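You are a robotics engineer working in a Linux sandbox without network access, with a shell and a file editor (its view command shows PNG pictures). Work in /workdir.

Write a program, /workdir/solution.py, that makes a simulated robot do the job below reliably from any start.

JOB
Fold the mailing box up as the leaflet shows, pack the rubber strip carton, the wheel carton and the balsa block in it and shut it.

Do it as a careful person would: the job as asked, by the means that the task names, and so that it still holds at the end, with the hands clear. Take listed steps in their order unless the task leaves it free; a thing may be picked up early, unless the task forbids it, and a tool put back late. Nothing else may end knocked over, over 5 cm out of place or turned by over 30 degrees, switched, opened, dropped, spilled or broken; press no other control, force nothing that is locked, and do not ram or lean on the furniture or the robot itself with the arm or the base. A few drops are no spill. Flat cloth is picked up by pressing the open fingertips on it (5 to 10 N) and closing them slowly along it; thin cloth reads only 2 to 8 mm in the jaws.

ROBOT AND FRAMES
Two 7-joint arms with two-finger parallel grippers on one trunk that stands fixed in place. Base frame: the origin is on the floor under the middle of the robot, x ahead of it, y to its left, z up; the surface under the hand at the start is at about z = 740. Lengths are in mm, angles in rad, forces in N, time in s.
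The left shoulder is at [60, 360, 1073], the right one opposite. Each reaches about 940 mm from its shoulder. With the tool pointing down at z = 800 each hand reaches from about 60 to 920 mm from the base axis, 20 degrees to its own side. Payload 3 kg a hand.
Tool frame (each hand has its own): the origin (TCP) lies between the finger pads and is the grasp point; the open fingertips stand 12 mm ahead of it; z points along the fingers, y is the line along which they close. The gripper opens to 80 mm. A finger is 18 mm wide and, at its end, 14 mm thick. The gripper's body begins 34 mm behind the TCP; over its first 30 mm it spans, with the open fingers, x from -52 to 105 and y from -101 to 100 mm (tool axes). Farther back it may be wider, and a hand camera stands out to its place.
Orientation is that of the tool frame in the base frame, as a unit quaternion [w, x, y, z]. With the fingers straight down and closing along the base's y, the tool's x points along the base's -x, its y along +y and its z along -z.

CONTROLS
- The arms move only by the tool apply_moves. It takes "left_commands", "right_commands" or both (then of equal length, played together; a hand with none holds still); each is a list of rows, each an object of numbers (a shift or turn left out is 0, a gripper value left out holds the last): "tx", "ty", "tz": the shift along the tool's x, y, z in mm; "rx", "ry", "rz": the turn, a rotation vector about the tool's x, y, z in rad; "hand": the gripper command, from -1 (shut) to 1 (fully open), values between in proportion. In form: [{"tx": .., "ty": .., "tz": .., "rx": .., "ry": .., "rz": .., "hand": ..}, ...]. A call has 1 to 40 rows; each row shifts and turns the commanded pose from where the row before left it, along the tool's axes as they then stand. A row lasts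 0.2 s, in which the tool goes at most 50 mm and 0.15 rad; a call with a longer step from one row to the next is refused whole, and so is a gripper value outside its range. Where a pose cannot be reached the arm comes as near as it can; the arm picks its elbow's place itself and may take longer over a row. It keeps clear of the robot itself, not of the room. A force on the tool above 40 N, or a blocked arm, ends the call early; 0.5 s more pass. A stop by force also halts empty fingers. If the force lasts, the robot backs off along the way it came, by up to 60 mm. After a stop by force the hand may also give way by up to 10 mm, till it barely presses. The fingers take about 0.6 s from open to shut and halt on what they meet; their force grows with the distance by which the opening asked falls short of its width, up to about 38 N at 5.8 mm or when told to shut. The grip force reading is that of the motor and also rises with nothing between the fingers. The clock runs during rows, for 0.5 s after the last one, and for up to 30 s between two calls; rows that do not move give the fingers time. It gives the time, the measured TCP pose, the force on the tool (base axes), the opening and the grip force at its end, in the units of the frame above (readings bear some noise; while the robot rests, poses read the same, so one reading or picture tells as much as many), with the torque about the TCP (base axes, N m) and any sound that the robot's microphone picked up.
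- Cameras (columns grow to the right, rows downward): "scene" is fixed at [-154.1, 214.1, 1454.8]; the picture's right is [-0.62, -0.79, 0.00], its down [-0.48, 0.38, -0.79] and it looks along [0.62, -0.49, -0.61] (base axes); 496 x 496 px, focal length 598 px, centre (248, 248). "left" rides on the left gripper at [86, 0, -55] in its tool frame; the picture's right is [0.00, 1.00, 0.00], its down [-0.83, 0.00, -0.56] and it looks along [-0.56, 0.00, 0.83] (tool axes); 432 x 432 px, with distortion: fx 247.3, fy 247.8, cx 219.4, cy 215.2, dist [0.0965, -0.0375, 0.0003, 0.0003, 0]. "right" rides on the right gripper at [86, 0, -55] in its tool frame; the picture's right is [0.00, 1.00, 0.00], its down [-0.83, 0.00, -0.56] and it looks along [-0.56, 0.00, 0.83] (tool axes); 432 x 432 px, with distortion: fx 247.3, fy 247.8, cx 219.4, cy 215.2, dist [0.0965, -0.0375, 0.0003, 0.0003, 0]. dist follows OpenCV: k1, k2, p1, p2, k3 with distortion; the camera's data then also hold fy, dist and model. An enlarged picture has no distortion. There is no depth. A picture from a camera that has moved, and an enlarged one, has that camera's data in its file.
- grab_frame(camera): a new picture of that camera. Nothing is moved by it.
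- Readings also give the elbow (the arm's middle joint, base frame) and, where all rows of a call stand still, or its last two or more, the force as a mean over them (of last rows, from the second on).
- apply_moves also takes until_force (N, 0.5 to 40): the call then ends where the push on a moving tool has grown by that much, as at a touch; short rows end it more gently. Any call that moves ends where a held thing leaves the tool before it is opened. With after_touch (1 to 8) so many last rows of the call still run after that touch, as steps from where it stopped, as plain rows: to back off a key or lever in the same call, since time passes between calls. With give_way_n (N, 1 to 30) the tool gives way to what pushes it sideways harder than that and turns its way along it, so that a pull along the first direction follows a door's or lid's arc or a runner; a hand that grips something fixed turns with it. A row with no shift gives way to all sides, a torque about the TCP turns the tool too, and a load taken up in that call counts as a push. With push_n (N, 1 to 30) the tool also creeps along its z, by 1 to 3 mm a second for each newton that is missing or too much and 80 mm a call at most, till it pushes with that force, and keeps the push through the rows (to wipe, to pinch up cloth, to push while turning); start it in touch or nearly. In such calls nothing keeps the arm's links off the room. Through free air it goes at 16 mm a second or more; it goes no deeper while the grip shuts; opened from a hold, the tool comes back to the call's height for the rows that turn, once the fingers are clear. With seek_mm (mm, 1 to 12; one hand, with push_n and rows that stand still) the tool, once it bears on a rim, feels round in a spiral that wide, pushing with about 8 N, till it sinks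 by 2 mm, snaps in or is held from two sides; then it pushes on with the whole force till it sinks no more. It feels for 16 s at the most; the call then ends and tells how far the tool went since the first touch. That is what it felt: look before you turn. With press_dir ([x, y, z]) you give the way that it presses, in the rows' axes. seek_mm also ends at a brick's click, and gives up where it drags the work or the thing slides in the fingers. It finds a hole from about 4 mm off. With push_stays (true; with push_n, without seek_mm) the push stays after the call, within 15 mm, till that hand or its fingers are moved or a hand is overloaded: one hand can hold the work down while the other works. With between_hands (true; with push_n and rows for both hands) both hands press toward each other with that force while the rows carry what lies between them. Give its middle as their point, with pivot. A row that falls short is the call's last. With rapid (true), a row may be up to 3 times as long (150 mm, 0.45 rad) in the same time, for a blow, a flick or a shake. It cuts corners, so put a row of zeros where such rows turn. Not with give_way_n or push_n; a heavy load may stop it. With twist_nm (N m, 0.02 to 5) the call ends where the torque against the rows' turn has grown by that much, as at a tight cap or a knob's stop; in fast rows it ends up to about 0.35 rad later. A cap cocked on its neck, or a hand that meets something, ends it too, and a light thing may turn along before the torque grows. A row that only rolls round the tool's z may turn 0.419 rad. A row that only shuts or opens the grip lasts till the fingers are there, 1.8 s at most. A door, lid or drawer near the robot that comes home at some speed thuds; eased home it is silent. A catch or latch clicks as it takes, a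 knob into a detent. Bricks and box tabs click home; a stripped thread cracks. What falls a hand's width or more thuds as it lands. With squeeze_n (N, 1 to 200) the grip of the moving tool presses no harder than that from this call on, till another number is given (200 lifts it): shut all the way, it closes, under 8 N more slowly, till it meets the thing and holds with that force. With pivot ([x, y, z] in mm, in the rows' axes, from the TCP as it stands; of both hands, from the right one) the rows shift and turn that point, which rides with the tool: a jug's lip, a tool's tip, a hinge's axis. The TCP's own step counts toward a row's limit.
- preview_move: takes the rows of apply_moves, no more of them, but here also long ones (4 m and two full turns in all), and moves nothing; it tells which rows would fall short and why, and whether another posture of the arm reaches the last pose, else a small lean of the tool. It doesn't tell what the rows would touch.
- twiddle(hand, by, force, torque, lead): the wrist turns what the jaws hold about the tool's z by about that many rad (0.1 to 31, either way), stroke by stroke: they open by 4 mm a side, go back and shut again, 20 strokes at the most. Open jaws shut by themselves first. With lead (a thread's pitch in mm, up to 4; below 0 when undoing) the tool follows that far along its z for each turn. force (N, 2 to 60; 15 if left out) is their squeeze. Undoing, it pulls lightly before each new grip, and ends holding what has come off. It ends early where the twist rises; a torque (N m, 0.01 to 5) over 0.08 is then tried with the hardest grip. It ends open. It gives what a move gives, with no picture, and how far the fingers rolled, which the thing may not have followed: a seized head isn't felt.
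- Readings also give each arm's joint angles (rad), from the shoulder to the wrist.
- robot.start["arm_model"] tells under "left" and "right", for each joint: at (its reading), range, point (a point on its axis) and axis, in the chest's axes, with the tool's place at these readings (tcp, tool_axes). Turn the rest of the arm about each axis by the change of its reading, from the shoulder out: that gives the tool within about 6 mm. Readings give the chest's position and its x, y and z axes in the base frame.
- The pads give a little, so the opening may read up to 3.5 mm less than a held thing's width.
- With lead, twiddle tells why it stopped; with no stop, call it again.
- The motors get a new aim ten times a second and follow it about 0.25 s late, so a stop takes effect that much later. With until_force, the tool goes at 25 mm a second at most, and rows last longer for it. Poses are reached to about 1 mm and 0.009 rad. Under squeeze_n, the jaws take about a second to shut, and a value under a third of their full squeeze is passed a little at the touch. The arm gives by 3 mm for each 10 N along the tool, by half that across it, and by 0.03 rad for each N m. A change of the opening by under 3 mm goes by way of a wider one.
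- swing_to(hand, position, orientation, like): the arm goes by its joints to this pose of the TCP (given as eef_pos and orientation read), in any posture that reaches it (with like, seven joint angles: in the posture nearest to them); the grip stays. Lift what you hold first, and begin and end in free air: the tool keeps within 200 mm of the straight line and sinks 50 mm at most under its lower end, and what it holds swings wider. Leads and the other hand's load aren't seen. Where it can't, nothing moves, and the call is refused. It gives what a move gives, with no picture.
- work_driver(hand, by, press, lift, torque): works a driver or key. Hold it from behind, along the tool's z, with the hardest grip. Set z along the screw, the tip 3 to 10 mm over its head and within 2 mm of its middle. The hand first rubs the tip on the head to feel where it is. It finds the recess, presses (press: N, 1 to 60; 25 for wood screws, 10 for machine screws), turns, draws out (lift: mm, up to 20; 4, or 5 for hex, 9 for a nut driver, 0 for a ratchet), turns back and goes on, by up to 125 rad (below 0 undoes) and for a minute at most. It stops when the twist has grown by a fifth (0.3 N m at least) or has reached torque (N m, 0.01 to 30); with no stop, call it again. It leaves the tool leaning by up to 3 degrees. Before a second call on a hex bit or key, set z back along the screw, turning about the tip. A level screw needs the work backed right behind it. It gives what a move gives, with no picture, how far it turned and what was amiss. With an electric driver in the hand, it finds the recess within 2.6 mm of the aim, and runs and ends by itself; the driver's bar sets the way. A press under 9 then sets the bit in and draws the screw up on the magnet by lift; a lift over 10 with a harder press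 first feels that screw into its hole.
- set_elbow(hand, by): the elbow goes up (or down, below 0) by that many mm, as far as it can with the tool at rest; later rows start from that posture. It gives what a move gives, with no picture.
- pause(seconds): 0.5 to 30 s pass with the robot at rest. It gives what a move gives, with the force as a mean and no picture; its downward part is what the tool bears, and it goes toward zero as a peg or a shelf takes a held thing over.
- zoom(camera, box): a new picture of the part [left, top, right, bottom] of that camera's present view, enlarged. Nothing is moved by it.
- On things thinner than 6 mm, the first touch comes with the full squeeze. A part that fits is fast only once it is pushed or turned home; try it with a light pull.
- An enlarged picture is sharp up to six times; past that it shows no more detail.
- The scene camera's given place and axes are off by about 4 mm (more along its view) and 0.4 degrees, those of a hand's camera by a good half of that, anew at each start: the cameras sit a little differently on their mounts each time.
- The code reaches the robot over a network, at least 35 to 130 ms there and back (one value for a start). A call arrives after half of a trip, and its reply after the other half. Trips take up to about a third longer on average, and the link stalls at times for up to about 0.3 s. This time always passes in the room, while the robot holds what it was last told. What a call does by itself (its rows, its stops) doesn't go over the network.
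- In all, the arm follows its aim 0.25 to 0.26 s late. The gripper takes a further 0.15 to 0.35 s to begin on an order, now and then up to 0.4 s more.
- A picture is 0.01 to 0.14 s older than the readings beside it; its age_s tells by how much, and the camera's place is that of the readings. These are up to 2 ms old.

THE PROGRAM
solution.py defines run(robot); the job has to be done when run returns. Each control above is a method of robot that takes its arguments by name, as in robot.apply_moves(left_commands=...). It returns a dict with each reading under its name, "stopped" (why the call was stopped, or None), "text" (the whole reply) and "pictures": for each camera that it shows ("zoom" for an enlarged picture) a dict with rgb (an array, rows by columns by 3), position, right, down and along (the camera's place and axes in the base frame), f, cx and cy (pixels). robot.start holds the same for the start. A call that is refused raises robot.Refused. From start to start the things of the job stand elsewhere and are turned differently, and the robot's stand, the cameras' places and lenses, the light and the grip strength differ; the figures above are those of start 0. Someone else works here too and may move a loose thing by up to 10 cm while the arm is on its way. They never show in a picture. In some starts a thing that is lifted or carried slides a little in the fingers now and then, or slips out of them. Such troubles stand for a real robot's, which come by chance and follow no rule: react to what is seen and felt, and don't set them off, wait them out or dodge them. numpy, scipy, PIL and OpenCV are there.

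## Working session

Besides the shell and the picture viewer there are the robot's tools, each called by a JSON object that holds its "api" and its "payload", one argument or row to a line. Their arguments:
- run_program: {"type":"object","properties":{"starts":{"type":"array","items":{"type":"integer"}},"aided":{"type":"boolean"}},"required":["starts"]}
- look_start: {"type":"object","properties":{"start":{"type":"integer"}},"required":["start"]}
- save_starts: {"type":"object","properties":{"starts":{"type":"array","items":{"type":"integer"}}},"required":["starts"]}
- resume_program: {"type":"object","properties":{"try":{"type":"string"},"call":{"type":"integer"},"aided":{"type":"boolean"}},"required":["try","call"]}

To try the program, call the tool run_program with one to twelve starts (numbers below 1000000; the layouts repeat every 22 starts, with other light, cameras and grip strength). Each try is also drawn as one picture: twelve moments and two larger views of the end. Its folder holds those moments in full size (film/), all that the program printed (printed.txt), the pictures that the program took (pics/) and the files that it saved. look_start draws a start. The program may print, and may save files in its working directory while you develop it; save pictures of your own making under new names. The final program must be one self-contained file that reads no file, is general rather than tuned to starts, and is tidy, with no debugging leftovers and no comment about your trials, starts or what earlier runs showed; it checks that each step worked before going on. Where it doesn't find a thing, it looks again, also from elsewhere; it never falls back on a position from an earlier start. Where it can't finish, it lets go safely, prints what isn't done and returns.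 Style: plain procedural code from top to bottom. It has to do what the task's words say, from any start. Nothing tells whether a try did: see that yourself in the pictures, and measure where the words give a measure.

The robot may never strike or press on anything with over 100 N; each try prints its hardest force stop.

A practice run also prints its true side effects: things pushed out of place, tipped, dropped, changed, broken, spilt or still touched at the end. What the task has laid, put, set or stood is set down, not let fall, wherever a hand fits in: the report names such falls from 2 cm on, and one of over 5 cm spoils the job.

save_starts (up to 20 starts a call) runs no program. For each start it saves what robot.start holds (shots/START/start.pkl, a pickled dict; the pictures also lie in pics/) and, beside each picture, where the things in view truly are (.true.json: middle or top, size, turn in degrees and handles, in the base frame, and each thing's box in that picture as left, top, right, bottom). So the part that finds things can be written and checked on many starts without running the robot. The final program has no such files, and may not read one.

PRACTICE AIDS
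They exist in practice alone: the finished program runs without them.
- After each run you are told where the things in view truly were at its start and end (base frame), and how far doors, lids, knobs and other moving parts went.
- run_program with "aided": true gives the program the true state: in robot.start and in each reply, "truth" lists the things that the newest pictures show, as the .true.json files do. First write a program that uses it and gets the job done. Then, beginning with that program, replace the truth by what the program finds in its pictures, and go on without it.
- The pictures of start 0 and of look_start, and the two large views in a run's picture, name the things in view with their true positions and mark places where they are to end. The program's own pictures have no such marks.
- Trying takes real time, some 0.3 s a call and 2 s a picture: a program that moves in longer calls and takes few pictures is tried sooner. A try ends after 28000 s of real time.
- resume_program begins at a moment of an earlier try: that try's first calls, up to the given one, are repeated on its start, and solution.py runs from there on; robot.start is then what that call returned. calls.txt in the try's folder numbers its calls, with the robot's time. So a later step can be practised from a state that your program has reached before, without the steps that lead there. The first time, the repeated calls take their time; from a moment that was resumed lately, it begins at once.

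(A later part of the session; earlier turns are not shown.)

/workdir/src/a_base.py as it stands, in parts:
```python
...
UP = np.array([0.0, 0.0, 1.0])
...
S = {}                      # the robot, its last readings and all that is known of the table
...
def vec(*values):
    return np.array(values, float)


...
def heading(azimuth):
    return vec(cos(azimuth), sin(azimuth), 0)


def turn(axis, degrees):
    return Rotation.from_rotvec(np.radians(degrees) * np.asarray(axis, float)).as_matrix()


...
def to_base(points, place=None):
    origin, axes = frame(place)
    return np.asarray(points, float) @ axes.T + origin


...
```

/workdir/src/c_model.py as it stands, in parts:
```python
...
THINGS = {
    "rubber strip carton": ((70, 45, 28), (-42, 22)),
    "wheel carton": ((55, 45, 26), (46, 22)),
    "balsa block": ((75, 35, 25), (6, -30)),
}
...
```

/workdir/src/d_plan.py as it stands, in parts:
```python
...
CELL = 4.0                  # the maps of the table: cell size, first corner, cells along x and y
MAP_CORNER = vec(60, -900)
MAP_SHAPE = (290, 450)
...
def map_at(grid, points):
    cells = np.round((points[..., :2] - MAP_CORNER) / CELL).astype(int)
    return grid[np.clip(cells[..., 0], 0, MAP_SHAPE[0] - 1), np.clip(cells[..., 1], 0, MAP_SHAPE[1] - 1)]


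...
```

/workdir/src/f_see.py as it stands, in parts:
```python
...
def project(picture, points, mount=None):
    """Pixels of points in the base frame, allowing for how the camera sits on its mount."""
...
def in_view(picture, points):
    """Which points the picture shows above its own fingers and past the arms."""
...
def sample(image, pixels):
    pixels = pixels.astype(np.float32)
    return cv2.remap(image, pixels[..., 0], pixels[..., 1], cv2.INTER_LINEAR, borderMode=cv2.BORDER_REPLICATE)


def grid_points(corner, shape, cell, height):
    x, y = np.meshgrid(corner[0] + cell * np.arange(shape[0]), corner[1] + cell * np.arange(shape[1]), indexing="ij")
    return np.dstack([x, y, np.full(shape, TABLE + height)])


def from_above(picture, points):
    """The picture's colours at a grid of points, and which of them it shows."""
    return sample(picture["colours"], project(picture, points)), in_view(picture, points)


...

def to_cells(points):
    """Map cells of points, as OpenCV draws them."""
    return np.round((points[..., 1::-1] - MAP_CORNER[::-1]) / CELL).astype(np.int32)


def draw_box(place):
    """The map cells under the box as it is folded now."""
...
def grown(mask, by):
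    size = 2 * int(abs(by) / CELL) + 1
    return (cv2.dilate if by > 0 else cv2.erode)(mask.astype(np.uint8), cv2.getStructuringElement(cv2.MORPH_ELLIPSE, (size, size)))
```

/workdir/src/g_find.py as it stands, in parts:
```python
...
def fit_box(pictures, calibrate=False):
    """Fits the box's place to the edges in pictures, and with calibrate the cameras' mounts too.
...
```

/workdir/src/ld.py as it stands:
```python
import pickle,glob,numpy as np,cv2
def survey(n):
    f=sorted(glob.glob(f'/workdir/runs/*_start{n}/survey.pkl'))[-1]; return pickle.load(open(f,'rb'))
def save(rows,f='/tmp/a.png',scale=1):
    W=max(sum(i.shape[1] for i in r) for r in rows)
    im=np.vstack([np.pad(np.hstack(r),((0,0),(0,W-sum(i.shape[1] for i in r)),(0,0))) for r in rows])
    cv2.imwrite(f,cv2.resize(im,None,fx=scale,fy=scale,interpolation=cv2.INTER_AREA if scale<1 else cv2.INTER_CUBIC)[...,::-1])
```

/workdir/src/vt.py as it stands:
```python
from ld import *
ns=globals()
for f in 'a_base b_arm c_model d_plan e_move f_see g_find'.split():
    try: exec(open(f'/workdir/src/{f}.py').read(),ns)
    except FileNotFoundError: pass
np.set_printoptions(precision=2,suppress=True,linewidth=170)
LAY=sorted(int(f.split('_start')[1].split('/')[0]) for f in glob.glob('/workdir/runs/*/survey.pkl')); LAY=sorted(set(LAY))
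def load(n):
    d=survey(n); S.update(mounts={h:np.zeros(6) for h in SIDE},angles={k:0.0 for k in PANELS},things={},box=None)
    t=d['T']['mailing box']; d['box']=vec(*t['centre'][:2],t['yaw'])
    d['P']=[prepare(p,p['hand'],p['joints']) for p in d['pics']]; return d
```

View /tmp/a.png

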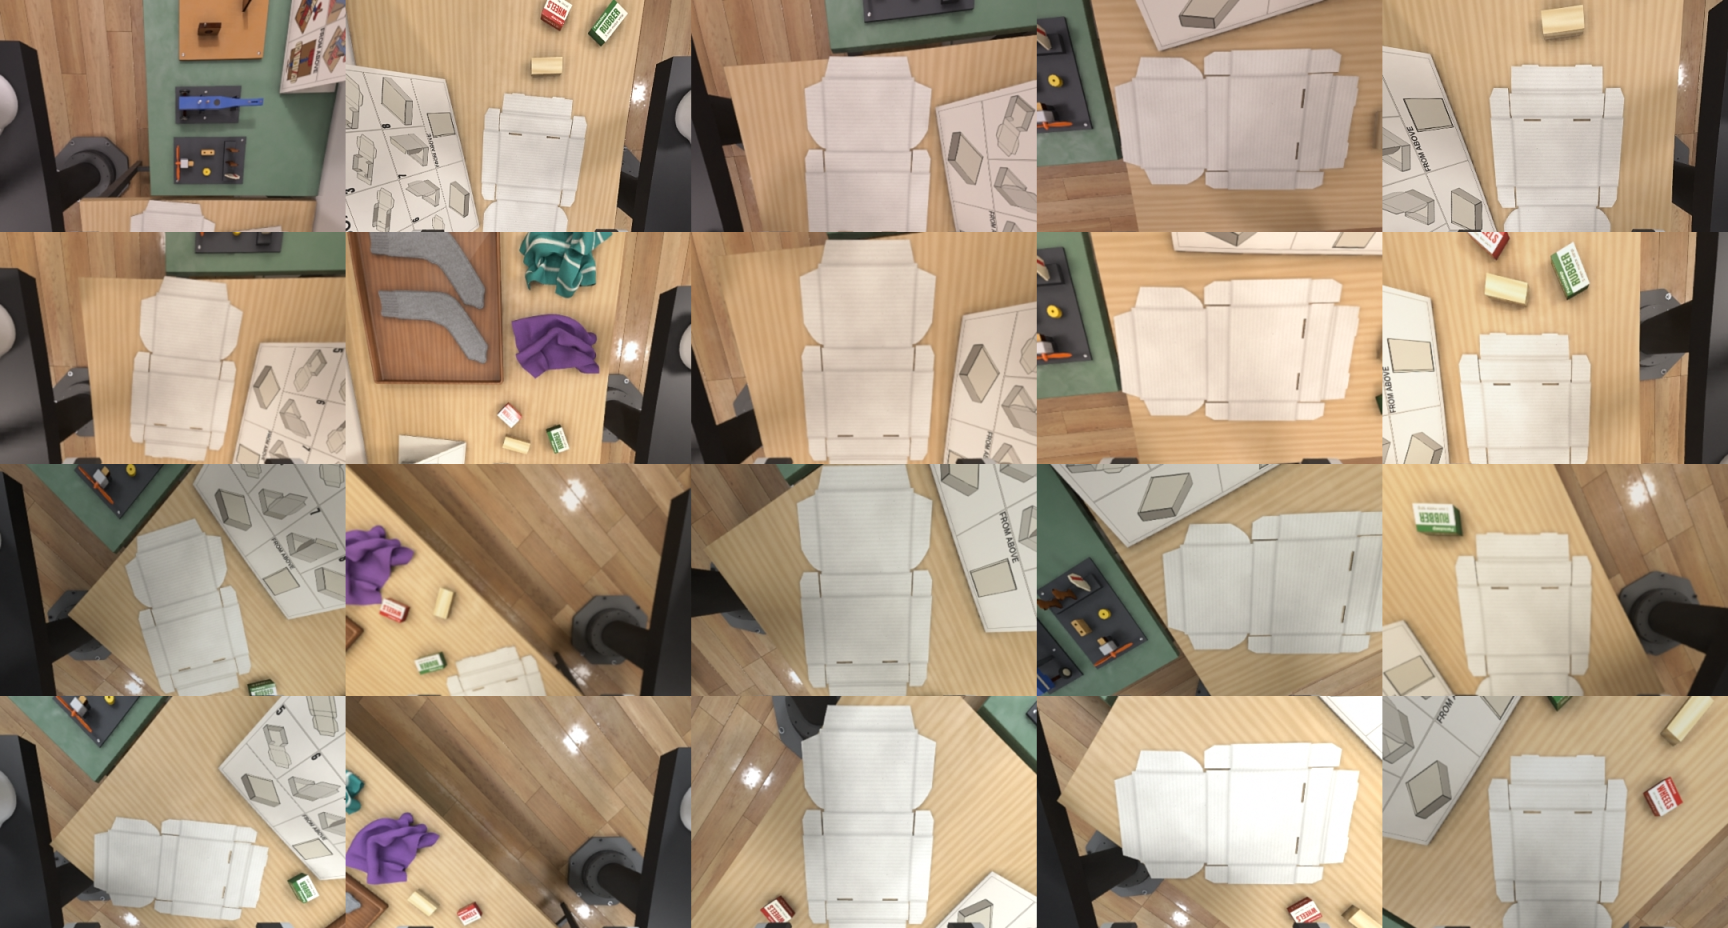

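```bash
cd /workdir/src; cat > /tmp/v.py <<'E'
import sys; sys.path.insert(0,'/workdir/src')
exec(open('/workdir/src/vt.py').read())
rows=[[],[],[],[],[],[]]
st={k:[] for k in THINGS}
for n in LAY:
    d=load(n)
    for k,name in enumerate(THINGS):
        t=d['T'][name]; c=vec(*t['centre']); size=THINGS[name][0]
        ps=[p for p in d['P'] if in_view(p,c[None])[0]]
        ps.sort(key=lambda p:np.linalg.norm(p['position']-c))
        for j,p in enumerate(ps):
            x,y=np.meshgrid(np.arange(-60,60.),np.arange(-60,60.),indexing='ij')
            P=to_base(np.dstack([x,y,x*0+size[2]]),(c[0],c[1],t['yaw']))
            col=sample(p['colours'],project(p,P)); m=(abs(x)<size[0]/2-4)&(abs(y)<size[1]/2-4)
            st[name].append(np.median(col[m],0))
            if j==0:
                rows[2*k].append(sample(p['rgb'],project(p,P)).astype(np.uint8))
                rows[2*k+1].append(np.clip(128+col*[300,1200,200],0,255).astype(np.uint8))
        if not ps: print(n,name,'unseen')
for k in st: a=np.array(st[k]); print(k,len(a),np.percentile(a,[0,10,50,90,100],axis=0).T)
save(rows,scale=1.1)
E
python3 /tmp/v.py
```

```text
rubber strip carton 31 [[-0.42 -0.36 -0.33 -0.31 -0.28]
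 [ 0.02  0.04  0.09  0.13  0.16]
 [-0.2  -0.02  0.07  0.16  0.21]]
wheel carton 33 [[-0.41 -0.35 -0.13 -0.02  0.12]
 [-0.22 -0.17 -0.13 -0.07 -0.05]
 [-0.34 -0.17  0.04  0.16  0.25]]
balsa block 33 [[-0.23 -0.17 -0.11 -0.08 -0.05]
 [-0.02 -0.02  0.01  0.02  0.02]
 [ 0.1   0.14  0.21  0.24  0.28]]
```

View /tmp/a.png

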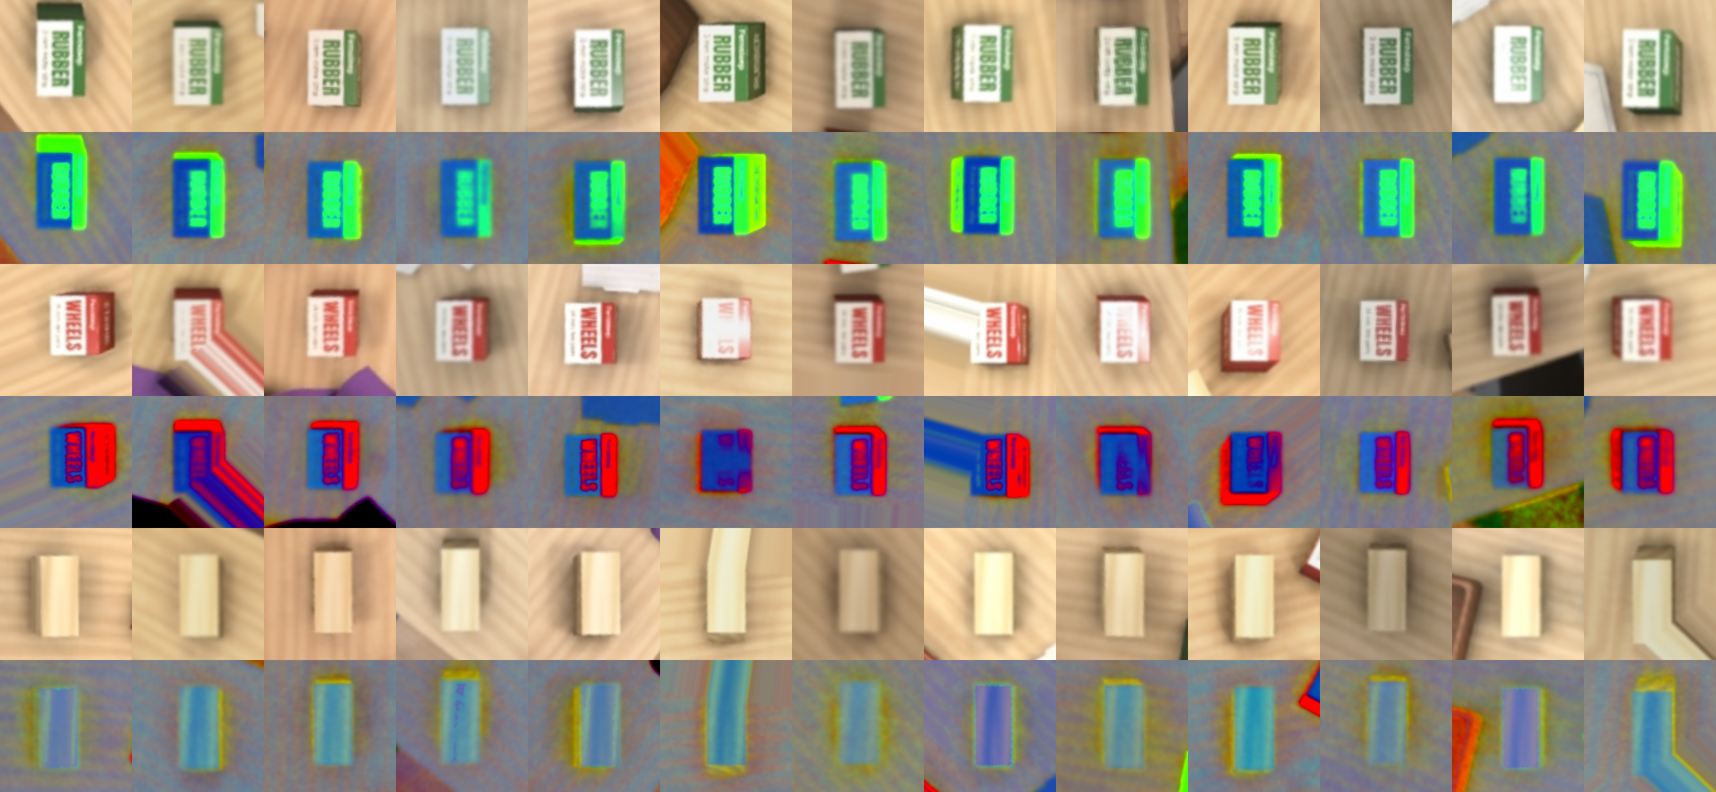

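```bash
cd /workdir/src; cat > h_things.py <<'E'


# ---------------------------------------------------------------- finding the things and the free table

def shares_of(pictures, points, tests):
    """For each colour test, its mean over the pictures that show a grid point. Nearer pictures count more."""
    sums, total = np.zeros((len(tests), *points.shape[:2])), np.zeros(points.shape[:2])
    for picture in pictures:
        colours, shown = from_above(picture, points)
        weight = shown * (500 / np.linalg.norm(points - picture["position"], axis=-1)) ** 4
        sums += [weight * test(colours) for test in tests]
        total += weight
    return (sums / np.maximum(total, 1e-9)).astype(np.float32)


def own_colour(name, colours):
    """How much each colour is like a carton's printed band, or like balsa."""
    warmth, greenness, brightness = np.moveaxis(colours, -1, 0)
    tint = greenness - 0.15 * warmth            # zero for the table, for white card and for any blend of them
    if name == "balsa block":
        return np.clip((brightness - greenness - warmth / 2) / 0.2, 0, 1) * (warmth > -0.29) * (greenness > -0.035) * (tint < 0.08)
    return np.clip(tint / (0.1 if name == "rubber strip carton" else -0.1) - 0.2, 0, 1) * (warmth > -0.55)


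def search_thing(name, pictures, middle, reach, cell):
    """The place (x, y, yaw) at which a thing's top face shows best, or None if nothing looks like it."""
    length, width, height = THINGS[name][0]
    corner = middle[:2] - reach
    points = grid_points(corner, [int(2 * reach / cell)] * 2, cell, height)
    own, card, wood = shares_of(pictures, points, [lambda colours: own_colour(name, colours), is_card, is_wood])
    ground = np.maximum(wood, card * map_at(grown(draw_box(S["box"]), 20), points))
    offsets = np.dstack(np.meshgrid(*[cell * np.arange(-int(56 / cell), int(56 / cell) + 1)] * 2, indexing="ij"))
    best = 0, None
    for yaw in np.arange(-180, 180, 2 * cell):
        x, y = np.moveaxis(offsets @ turn(UP, yaw)[:2, :2], -1, 0)
        outside = np.maximum(abs(x) - length / 2, abs(y) - width / 2)
        face, ring = np.clip(0.5 - outside / cell, 0, 1), (outside > 1) & (outside < 10)
        if name == "balsa block":
            parts = [(own, face), (np.maximum(ground - own, 0), ring)]
        else:
            band = face * np.clip(0.5 + (y - width / 4) / cell, 0, 1)
            parts = [(own, band), (np.maximum(card, 0.6 * own), face - band), (np.maximum(ground, 0.5 * own), ring)]
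        match = np.prod([cv2.filter2D(image, -1, (part / part.sum()).astype(np.float32), borderType=cv2.BORDER_CONSTANT)
                         for image, part in parts], 0)
        if match.max() > best[0]:
            best = match.max(), vec(*corner + cell * vec(*np.unravel_index(match.argmax(), match.shape)), yaw)
    S["score"] = best[0]
    return best[1] if best[0] > 0.25 else None
E
sed -i 's/f_see g_find/f_see g_find h_things/' vt.py
cat > /tmp/v.py <<'E'
import sys,time; sys.path.insert(0,'/workdir/src')
exec(open('/workdir/src/vt.py').read())
for n in LAY:
    d=load(n); S['box']=d['box']; fit_box(d['P'][2:],True); out=[]; t0=time.time()
    for name in THINGS:
        t=d['T'][name]; c=vec(*t['centre'][:2],t['yaw'])
        p=search_thing(name,d['P'],vec(640,-200),560,4); s=S['score']
        e=None if p is None else p-c
        if e is not None: e[2]=(e[2]+90)%180-90
        # best rival: blank the thing out
        Q=[]
        for q in d['P']:
            q=dict(q,colours=q['colours'].copy()); L,W,H=THINGS[name][0]
            pts=to_base([(a*(L/2+6),b*(W/2+6),z) for a in(-1,1) for b in(-1,1) for z in(0,H)],c)
            cv2.fillConvexPoly(q['colours'],cv2.convexHull(project(q,pts).astype(np.int32)),(0,0,0)); Q.append(q)
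        search_thing(name,Q,vec(640,-200),560,4)
        out.append(f"{s:.2f}/{S['score']:.2f} {None if e is None else e.round()}")
    print(n,out,round(time.time()-t0))
E
python3 /tmp/v.py
```

```text
0 ['0.61/0.46 [-1.  0.  4.]', '0.56/0.07 [-1.  4.  7.]', '0.74/0.35 [ 1.  0. -1.]'] 4
1 ['0.60/0.12 [ 2. -2. -3.]', '0.54/0.10 [-9.  4. -2.]', '0.76/0.35 [2. 0. 2.]'] 4
2 ['0.58/0.02 [ 1. -2. -1.]', '0.60/0.31 [2. 1. 3.]', '0.59/0.37 [ 2. -3.  1.]'] 4
3 ['0.56/0.03 [2. 1. 4.]', '0.53/0.27 [-1.  0. -2.]', '0.70/0.31 [0. 0. 6.]'] 4
4 ['0.63/0.39 [-2. -1. -4.]', '0.63/0.29 [-1. -1.  1.]', '0.66/0.31 [-3.  0.  1.]'] 4
5 ['0.56/0.04 [-3. -2.  3.]', '0.44/0.25 [-4. -1. -4.]', '0.80/0.34 [-1. -1.  2.]'] 4
6 ['0.65/0.45 [-4. -2.  2.]', '0.55/0.10 [0. 0. 2.]', '0.52/0.29 [-1.  1.  2.]'] 4
7 ['0.53/0.02 [ 0. -2. -1.]', '0.59/0.29 [-2. -2. -2.]', '0.83/0.36 [-1.  2.  0.]'] 4
8 ['0.56/0.01 [-2. -2. -2.]', '0.40/0.29 [4. 2. 5.]', '0.64/0.29 [-2. -2.  2.]'] 4
9 ['0.60/0.04 [-3.  2.  1.]', '0.44/0.32 [-1. -1. -4.]', '0.80/0.31 [-3.  2.  1.]'] 4
10 ['0.62/0.34 [ 0. -2. -2.]', '0.57/0.28 [-2.  1.  1.]', '0.60/0.39 [-1.  1.  2.]'] 4
11 ['0.67/0.02 [ 1.  0. -1.]', '0.41/0.23 [0. 1. 2.]', '0.78/0.36 [ 2.  3. -2.]'] 5
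17 ['0.58/0.02 [-2. -1.  1.]', '0.48/0.22 [ 2. -1. -3.]', '0.80/0.40 [ 2. -2.  0.]'] 5
```

```bash
cd /workdir/src; ls; python3 - <<'E'
s=open('h_things.py').read()
old=s[s.index("        outside = np.maximum(abs(x)"):s.index("        match = np.prod")]
new='''        past_end, past_side = abs(x) - length / 2, abs(y) - width / 2
        face = np.clip(0.5 - np.maximum(past_end, past_side) / cell, 0, 1)
        ends, sides = ((one > 1) & (one < 10) & (other < 0) for one, other in ((past_end, past_side), (past_side, past_end)))
        if name == "balsa block":
            around, parts = np.maximum(ground - own, 0), [(own, face)]
        else:
            band, margin = (face * np.clip(0.5 + (sign * y - width / 4) / cell, 0, 1) for sign in (1, -1))
            around, parts = np.maximum(ground, 0.6 * own), [(own, band), (card, margin), (np.maximum(card, own), face)]
        parts += [(np.sqrt(around), strip & (axis * sign > 0)) for strip, axis in ((ends, x), (sides, y)) for sign in (1, -1)]
'''
open('h_things.py','w').write(s.replace(old,new))
E
python3 /tmp/v.py
```

```text
a_base.py
b_arm.py
c_model.py
d_plan.py
e_move.py
f_see.py
fake.py
g_find.py
h_things.py
ld.py
mk
vt.py
x_survey.py
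0 ['0.51/0.31 [-1.  0.  4.]', '0.44/0.03 [-1.  4.  7.]', '0.74/0.24 [ 1.  0. -1.]'] 9
1 ['0.47/0.05 [ 2. -2. -3.]', '0.39/0.01 [ 3.  0. -2.]', '0.74/0.24 [2. 0. 2.]'] 9
2 ['0.46/0.00 [ 1. -2. -1.]', '0.47/0.04 [2. 1. 3.]', '0.57/0.24 [ 2.  1. -3.]'] 9
3 ['0.41/0.03 [2. 1. 4.]', '0.39/0.11 [-1.  0. -2.]', '0.60/0.22 [0. 0. 6.]'] 9
4 ['0.48/0.07 [-2. -1. -4.]', '0.54/0.06 [-1. -1.  1.]', '0.59/0.25 [-7. -4. -3.]'] 9
5 ['0.39/0.00 [-3. -2.  3.]', '0.31/0.04 [-4. -1. -4.]', '0.78/0.24 [-1. -1.  2.]'] 9
6 ['0.60/0.29 [-4. -2.  2.]', '0.39/0.05 [0. 0. 2.]', '0.52/0.22 [-1.  1.  2.]'] 9
7 ['0.39/0.00 [ 0.  2. -1.]', '0.44/0.05 [-2. -2. -2.]', '0.81/0.25 [-1.  2.  0.]'] 9
8 ['0.42/0.01 [-2. -2. -2.]', '0.24/0.04 None', '0.62/0.22 [-2. -2.  2.]'] 9
9 ['0.45/0.02 [-3.  2.  1.]', '0.25/0.03 None', '0.77/0.25 [-3. -2.  1.]'] 9
10 ['0.53/0.17 [ 0. -2. -2.]', '0.49/0.03 [-2.  1.  1.]', '0.51/0.28 [3. 1. 2.]'] 9
11 ['0.62/0.00 [ 1.  0. -1.]', '0.28/0.02 [0. 1. 2.]', '0.75/0.28 [ 2. -1.  2.]'] 9
17 ['0.45/0.00 [-2. -1.  1.]', '0.35/0.03 [ 2. -1. -3.]', '0.68/0.25 [ 2. -2.  0.]'] 9
```

```bash
cd /workdir/src; python3 - <<'E'
s=open('h_things.py').read()
s=s.replace('''around, parts = np.maximum(ground - own, 0), [(own, face)]''','''around, parts = np.maximum(ground - own, 0), [(own, face), (own ** 2, face)]''')
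s=s.replace('''    ground = np.maximum(wood''','''    if name != "balsa block":                   # a wide patch of the colour belongs to something else
        own *= 1 - grown(grown(own > 0.5, -32 * CELL / cell), 44 * CELL / cell)
    ground = np.maximum(wood''')
s=s.replace("best[0] > 0.25","best[0] > 0.17")
s=s.replace('''    best = 0, None
    for yaw in np.arange(-180, 180, 2 * cell):''','''    best = 0, None
    for yaw in np.arange(0, 180 if name == "balsa block" else 360, 2 * cell):''')
open('h_things.py','w').write(s)
E
python3 /tmp/v.py
```

```text
0 ['0.55/0.22 [-1.  0.  0.]', '0.45/0.03 [-1.  4.  3.]', '0.48/0.08 [ 1.  0. -1.]'] 9
1 ['0.47/0.05 [ 2. -2.  1.]', '0.35/0.01 [3. 0. 2.]', '0.55/0.07 [2. 0. 2.]'] 9
2 ['0.44/0.00 [ 1. -2.  3.]', '0.46/0.03 [ 2.  1. -1.]', '0.28/0.06 [2. 1. 1.]'] 9
3 ['0.44/0.03 [2. 1. 0.]', '0.39/0.12 [-1.  0.  2.]', '0.41/0.03 [0. 0. 2.]'] 8
4 ['0.52/0.00 [-2. -1.  0.]', '0.54/0.06 [-1. -1. -3.]', '0.35/0.04 [-7. -4.  1.]'] 8
5 ['0.39/0.00 [-3. -2. -1.]', '0.31/0.04 [ 0. -1.  0.]', '0.59/0.06 [-1. -1. -2.]'] 8
6 ['0.63/0.09 [-4. -2. -2.]', '0.41/0.05 [ 0.  0. -2.]', '0.20/0.03 [-1.  1. -2.]'] 8
7 ['0.39/0.00 [ 0.  2. -5.]', '0.53/0.04 [-2. -2.  2.]', '0.66/0.08 [-1.  2.  4.]'] 8
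8 ['0.40/0.01 [-2. -2.  2.]', '0.24/0.04 [ 4. -2.  1.]', '0.32/0.03 [-2. -2.  2.]'] 8
9 ['0.47/0.02 [-3.  2.  5.]', '0.28/0.02 [-1. -1.  0.]', '0.56/0.05 [-3. -2.  5.]'] 8
10 ['0.50/0.02 [ 0. -2.  2.]', '0.50/0.03 [-2.  1. -3.]', '0.26/0.08 [3. 1. 2.]'] 8
11 ['0.57/0.00 [1. 0. 3.]', '0.29/0.02 [ 0.  1. -2.]', '0.56/0.06 [ 2. -1.  2.]'] 8
17 ['0.46/0.00 [-2. -1. -3.]', '0.39/0.03 [ 2. -1.  1.]', '0.57/0.08 [ 2. -2.  0.]'] 8
```

```bash
cd /workdir/src; python3 - <<'E'
s=open('h_things.py').read()
s=s.replace("[(own, face), (own ** 2, face)]","[(own, face), (own, face)]").replace("best[0] > 0.17","best[0] > 0.13").replace("warmth / 2) / 0.2,","warmth / 2) / 0.18,")
s+='''

def draw_thing(name, place):
    drawn = np.zeros(MAP_SHAPE, np.uint8)
    corners = vec((1, 1, 0), (1, -1, 0), (-1, -1, 0), (-1, 1, 0)) * THINGS[name][0] / 2
    return cv2.fillPoly(drawn, [to_cells(to_base(corners, place))], 1)


def distance_from(mask):
    return CELL * cv2.distanceTransform(1 - mask.astype(np.uint8), cv2.DIST_L2, 5)


def map_table(pictures):
    """Maps where the table is bare, where other things lie on it and where the tall leaflets stand."""
    points = grid_points(MAP_CORNER, MAP_SHAPE, CELL, 0)
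    floorish = lambda colours: (colours[..., 0] > 0.07) & (colours[..., 0] < 0.5) & (colours[..., 2] < -0.12)
    wood, card, floor = shares_of(pictures, points, [is_wood, is_card, floorish])
    ours = grown(draw_box(S["box"]), 8)
    for name, place in S["things"].items():
        ours |= grown(draw_thing(name, place), 16)
    tabletop = np.where(ours, 0, wood * (1 - floor) - floor)
    best = -np.inf, None
    for azimuth in range(-70, 71):                  # the front edge is the line that best parts table from floor
        ahead = np.clip(points @ heading(azimuth) / CELL, 0, 150).astype(int)
        beyond = np.cumsum(np.bincount(ahead.ravel(), tabletop.ravel())[::-1])[::-1]
        if beyond.max() > best[0]:
            best = beyond.max(), ahead >= beyond.argmax()
    behind_edge = grown(best[1], -8) > 0
    bare = grown(grown((wood > 0.25) | (ours > 0), 8), -8) > 0
    tall = grown(grown(grown((card > 0.5) & (ours == 0), 12), -40), 32) & ~bare
    S["table"] = distance_from(~(bare & best[1]))
    S["clutter"] = [(100, distance_from(grown(grown(~bare & behind_edge, -8), 8))), (275, distance_from(tall))]
'''
open('h_things.py','w').write(s)
E
cat > /tmp/v.py <<'E'
import sys,time; sys.path.insert(0,'/workdir/src')
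exec(open('/workdir/src/vt.py').read())
ims=[]
for n in LAY:
    d=load(n); S['box']=d['box']; fit_box(d['P'][2:],True); t0=time.time()
    for name in THINGS:
        t=d['T'][name]; S['things'][name]=vec(*t['centre'][:2],t['yaw'])
    map_table(d['P'])
    pts=grid_points(MAP_CORNER,MAP_SHAPE,CELL,0)
    acc=np.zeros(MAP_SHAPE+(3,)); w=np.zeros(MAP_SHAPE)
    for p in d['P']:
        k=in_view(p,pts)*(500/np.linalg.norm(pts-p['position'],axis=-1))**8; acc+=k[...,None]*sample(p['rgb'],project(p,pts)); w+=k
    im=(acc/np.maximum(w,1e-9)[...,None]).astype(np.uint8).copy()
    for m,c in ((S['table']>0,(0,255,0)),(S['clutter'][0][1]==0,(0,0,255)),(S['clutter'][1][1]==0,(255,0,0))):
        cv2.drawContours(im,cv2.findContours(m.astype(np.uint8),cv2.RETR_LIST,cv2.CHAIN_APPROX_NONE)[0],-1,c,1)
    t=d['T']['box leaflet']; cv2.polylines(im,[to_cells(to_base(vec((1,1,0),(1,-1,0),(-1,-1,0),(-1,1,0))*t['size']/2,(*t['centre'][:2],t['yaw'])))],True,(255,255,0))
    ims.append(im[:250][::-1,::-1]); print(n,round(time.time()-t0,1),end='; ')
save([ims[i:i+4] for i in range(0,13,4)])
E
python3 /tmp/v.py
```

```text
0 0.7; 1 0.6; Traceback (most recent call last):
  File "/tmp/v.py", line 16, in <module>
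    t=d['T']['box leaflet']; cv2.polylines(im,[to_cells(to_base(vec((1,1,0),(1,-1,0),(-1,-1,0),(-1,1,0))*t['size']/2,(*t['centre'][:2],t['yaw'])))],True,(255,255,0))
      ~~~~~~^^^^^^^^^^^^^^^
KeyError: 'box leaflet'
```

View /tmp/a.png

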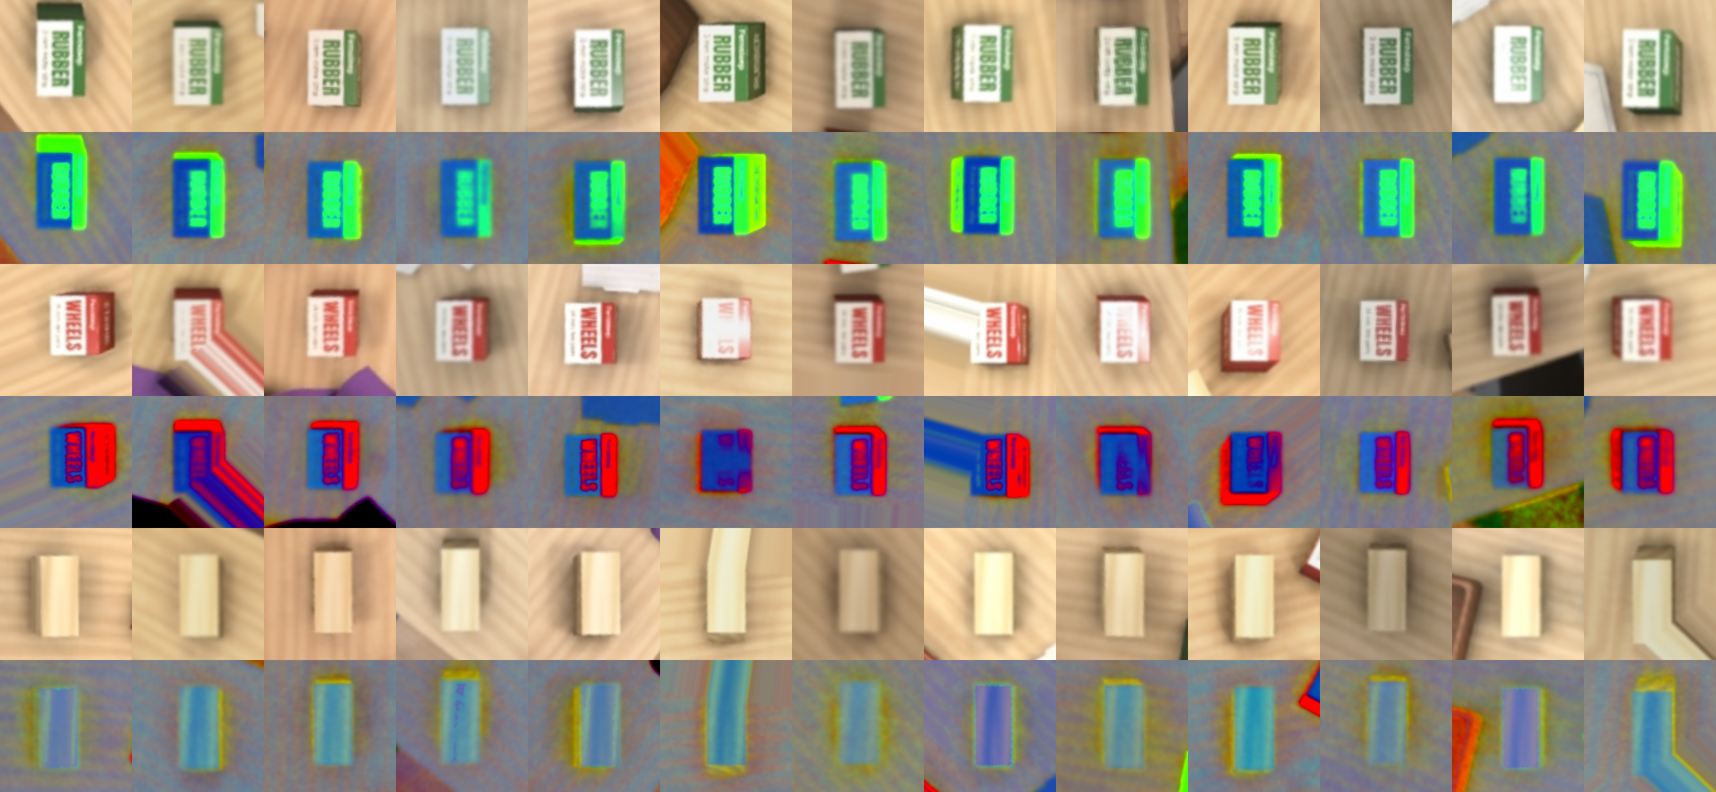

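```bash
cd /workdir/src; sed -i "s/t=d\['T'\]\['box leaflet'\];/t=d['T'].get('box leaflet') or truth(n).get('box leaflet') or dict(centre=[0,0],size=[1,1,1],yaw=0);/; s/^ims=\[\]/sys.path.insert(0,'\/workdir\/dev'); from truths import truth; ims=[]/" /tmp/v.py; python3 /tmp/v.py; cp /tmp/v.py vmap.py
```

```text
0 0.9; 1 0.7; 2 0.7; 3 0.6; 4 0.6; 5 0.6; 6 0.6; 7 0.6; 8 0.6; 9 0.6; 10 0.6; 11 0.6; 17 0.6; 
```

View /tmp/a.png

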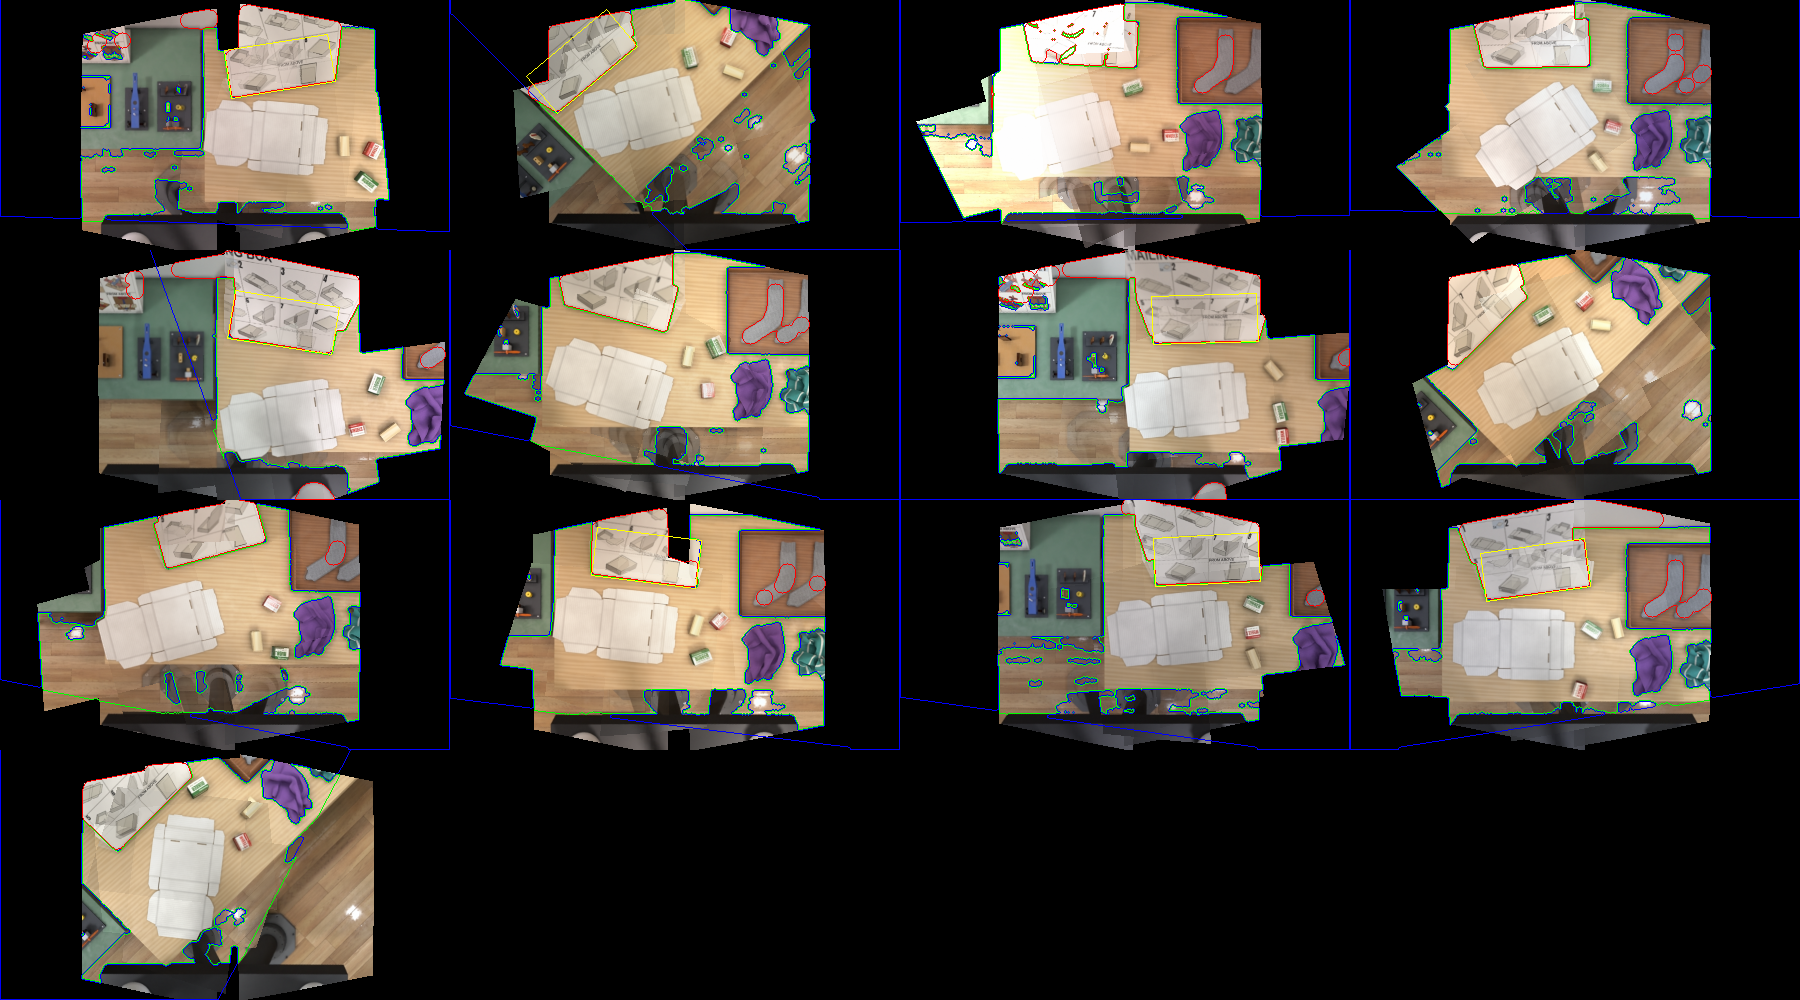

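```bash
cd /workdir/src; cat > /tmp/v.py <<'E'
import sys,time; sys.path.insert(0,'/workdir/src')
exec(open('/workdir/src/vt.py').read())
rows=[[],[],[],[]]
for n in (0,2,7,8,10,17):
    d=load(n); pts=grid_points(MAP_CORNER,MAP_SHAPE,CELL,0)
    c=shares_of(d['P'],pts,[lambda c,k=k:c[...,k] for k in range(3)])
    for k,g in enumerate((600,2500,250)): rows[k].append(np.dstack([np.clip(128+g*c[k],0,255).astype(np.uint8)[:200,60:380][::-1,::-1]]*3))
    tint=c[1]-0.1*c[0]+0.04*c[2]
    rows[3].append(np.dstack([np.clip(128+2500*tint,0,255).astype(np.uint8)[:200,60:380][::-1,::-1]]*3))
save(rows)
E
python3 /tmp/v.py
```

```text
(no output)
```

View /tmp/a.png

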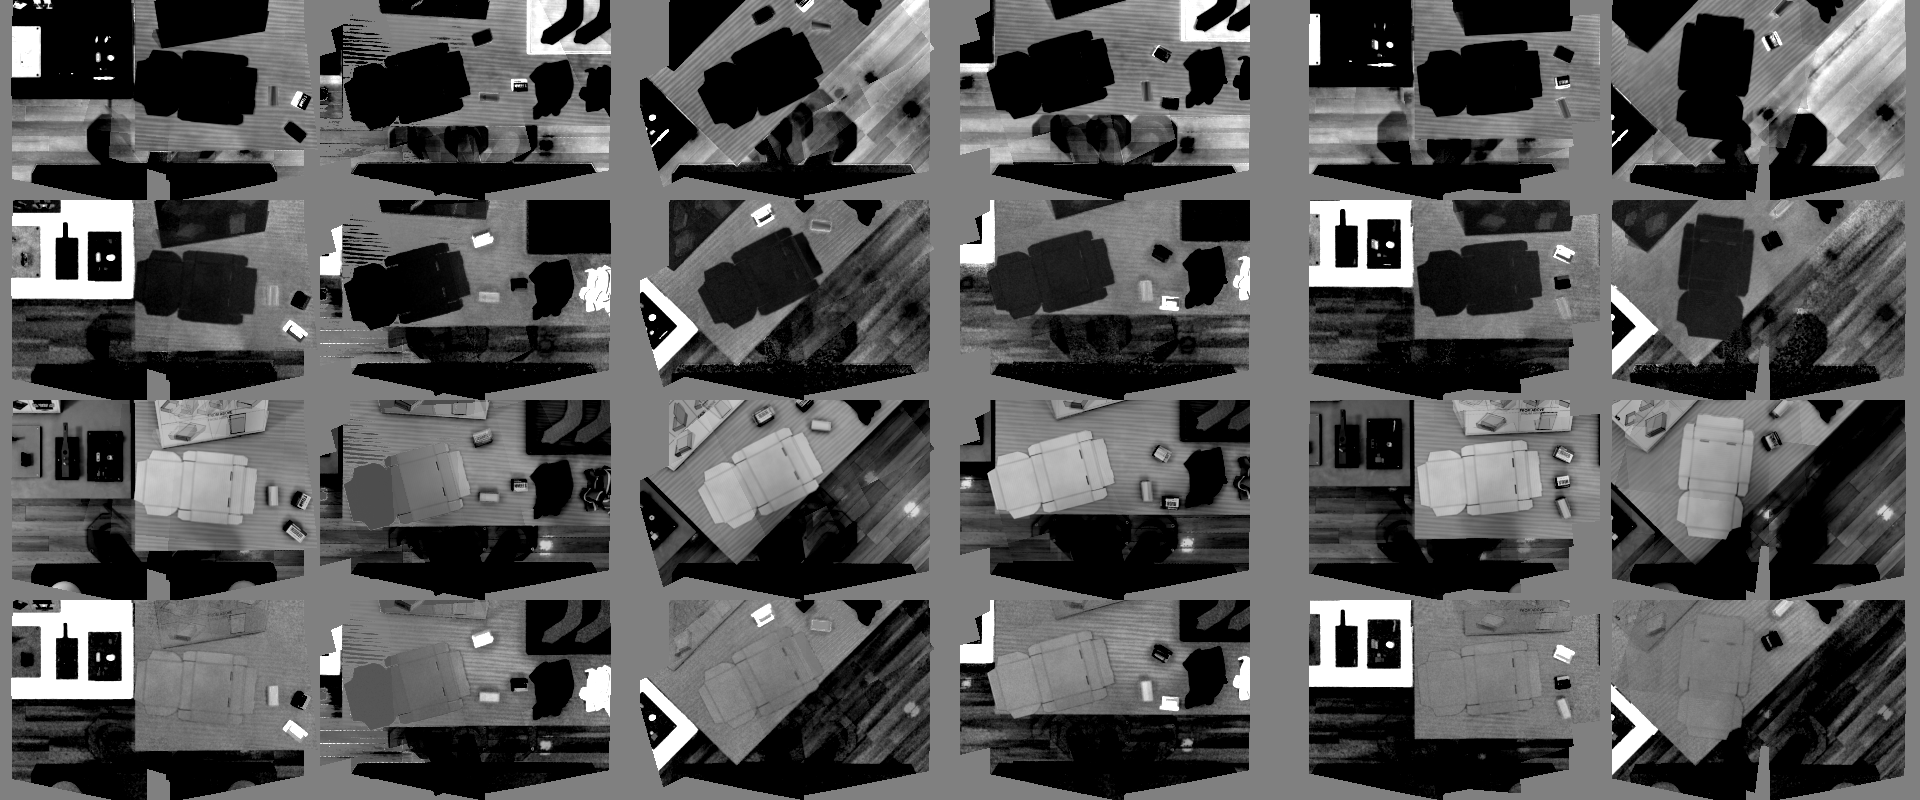

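```bash
cd /workdir/src; python3 - <<'E'
s=open('h_things.py').read()
s=s.replace('''    floorish = lambda colours: (colours[..., 0] > 0.07) & (colours[..., 0] < 0.5) & (colours[..., 2] < -0.12)
    wood, card, floor = shares_of(pictures, points, [is_wood, is_card, floorish])
''','''    wood, card, floor = shares_of(pictures, points, [is_wood, is_card, is_floor])
''')
s=s.replace("np.where(ours, 0, wood * (1 - floor) - floor)","np.where(ours, 0, wood * (1 - 2 * floor) - 0.1 * floor)")
s=s.replace("distance_from(~(bare & best[1]))","distance_from(~(bare & best[1]) | grown(grown(floor * (1 - ours) > 0.6, -12), 12))")
s=s.replace("12), -40), 32) & ~bare","12), -56), 52) & ~bare")
open('h_things.py','w').write(s)
s=open('f_see.py').read()
s=s.replace('''def to_cells''','''def is_floor(colours):
    return colours @ [-0.1, 1, 0.04] < -0.02


def to_cells''')
open('f_see.py','w').write(s)
E
python3 vmap.py
```

```text
0 0.7; 1 0.6; 2 0.7; 3 0.7; 4 0.7; 5 0.6; 6 0.6; 7 0.6; 8 0.6; 9 0.6; 10 0.6; 11 0.6; 17 0.7; 
```

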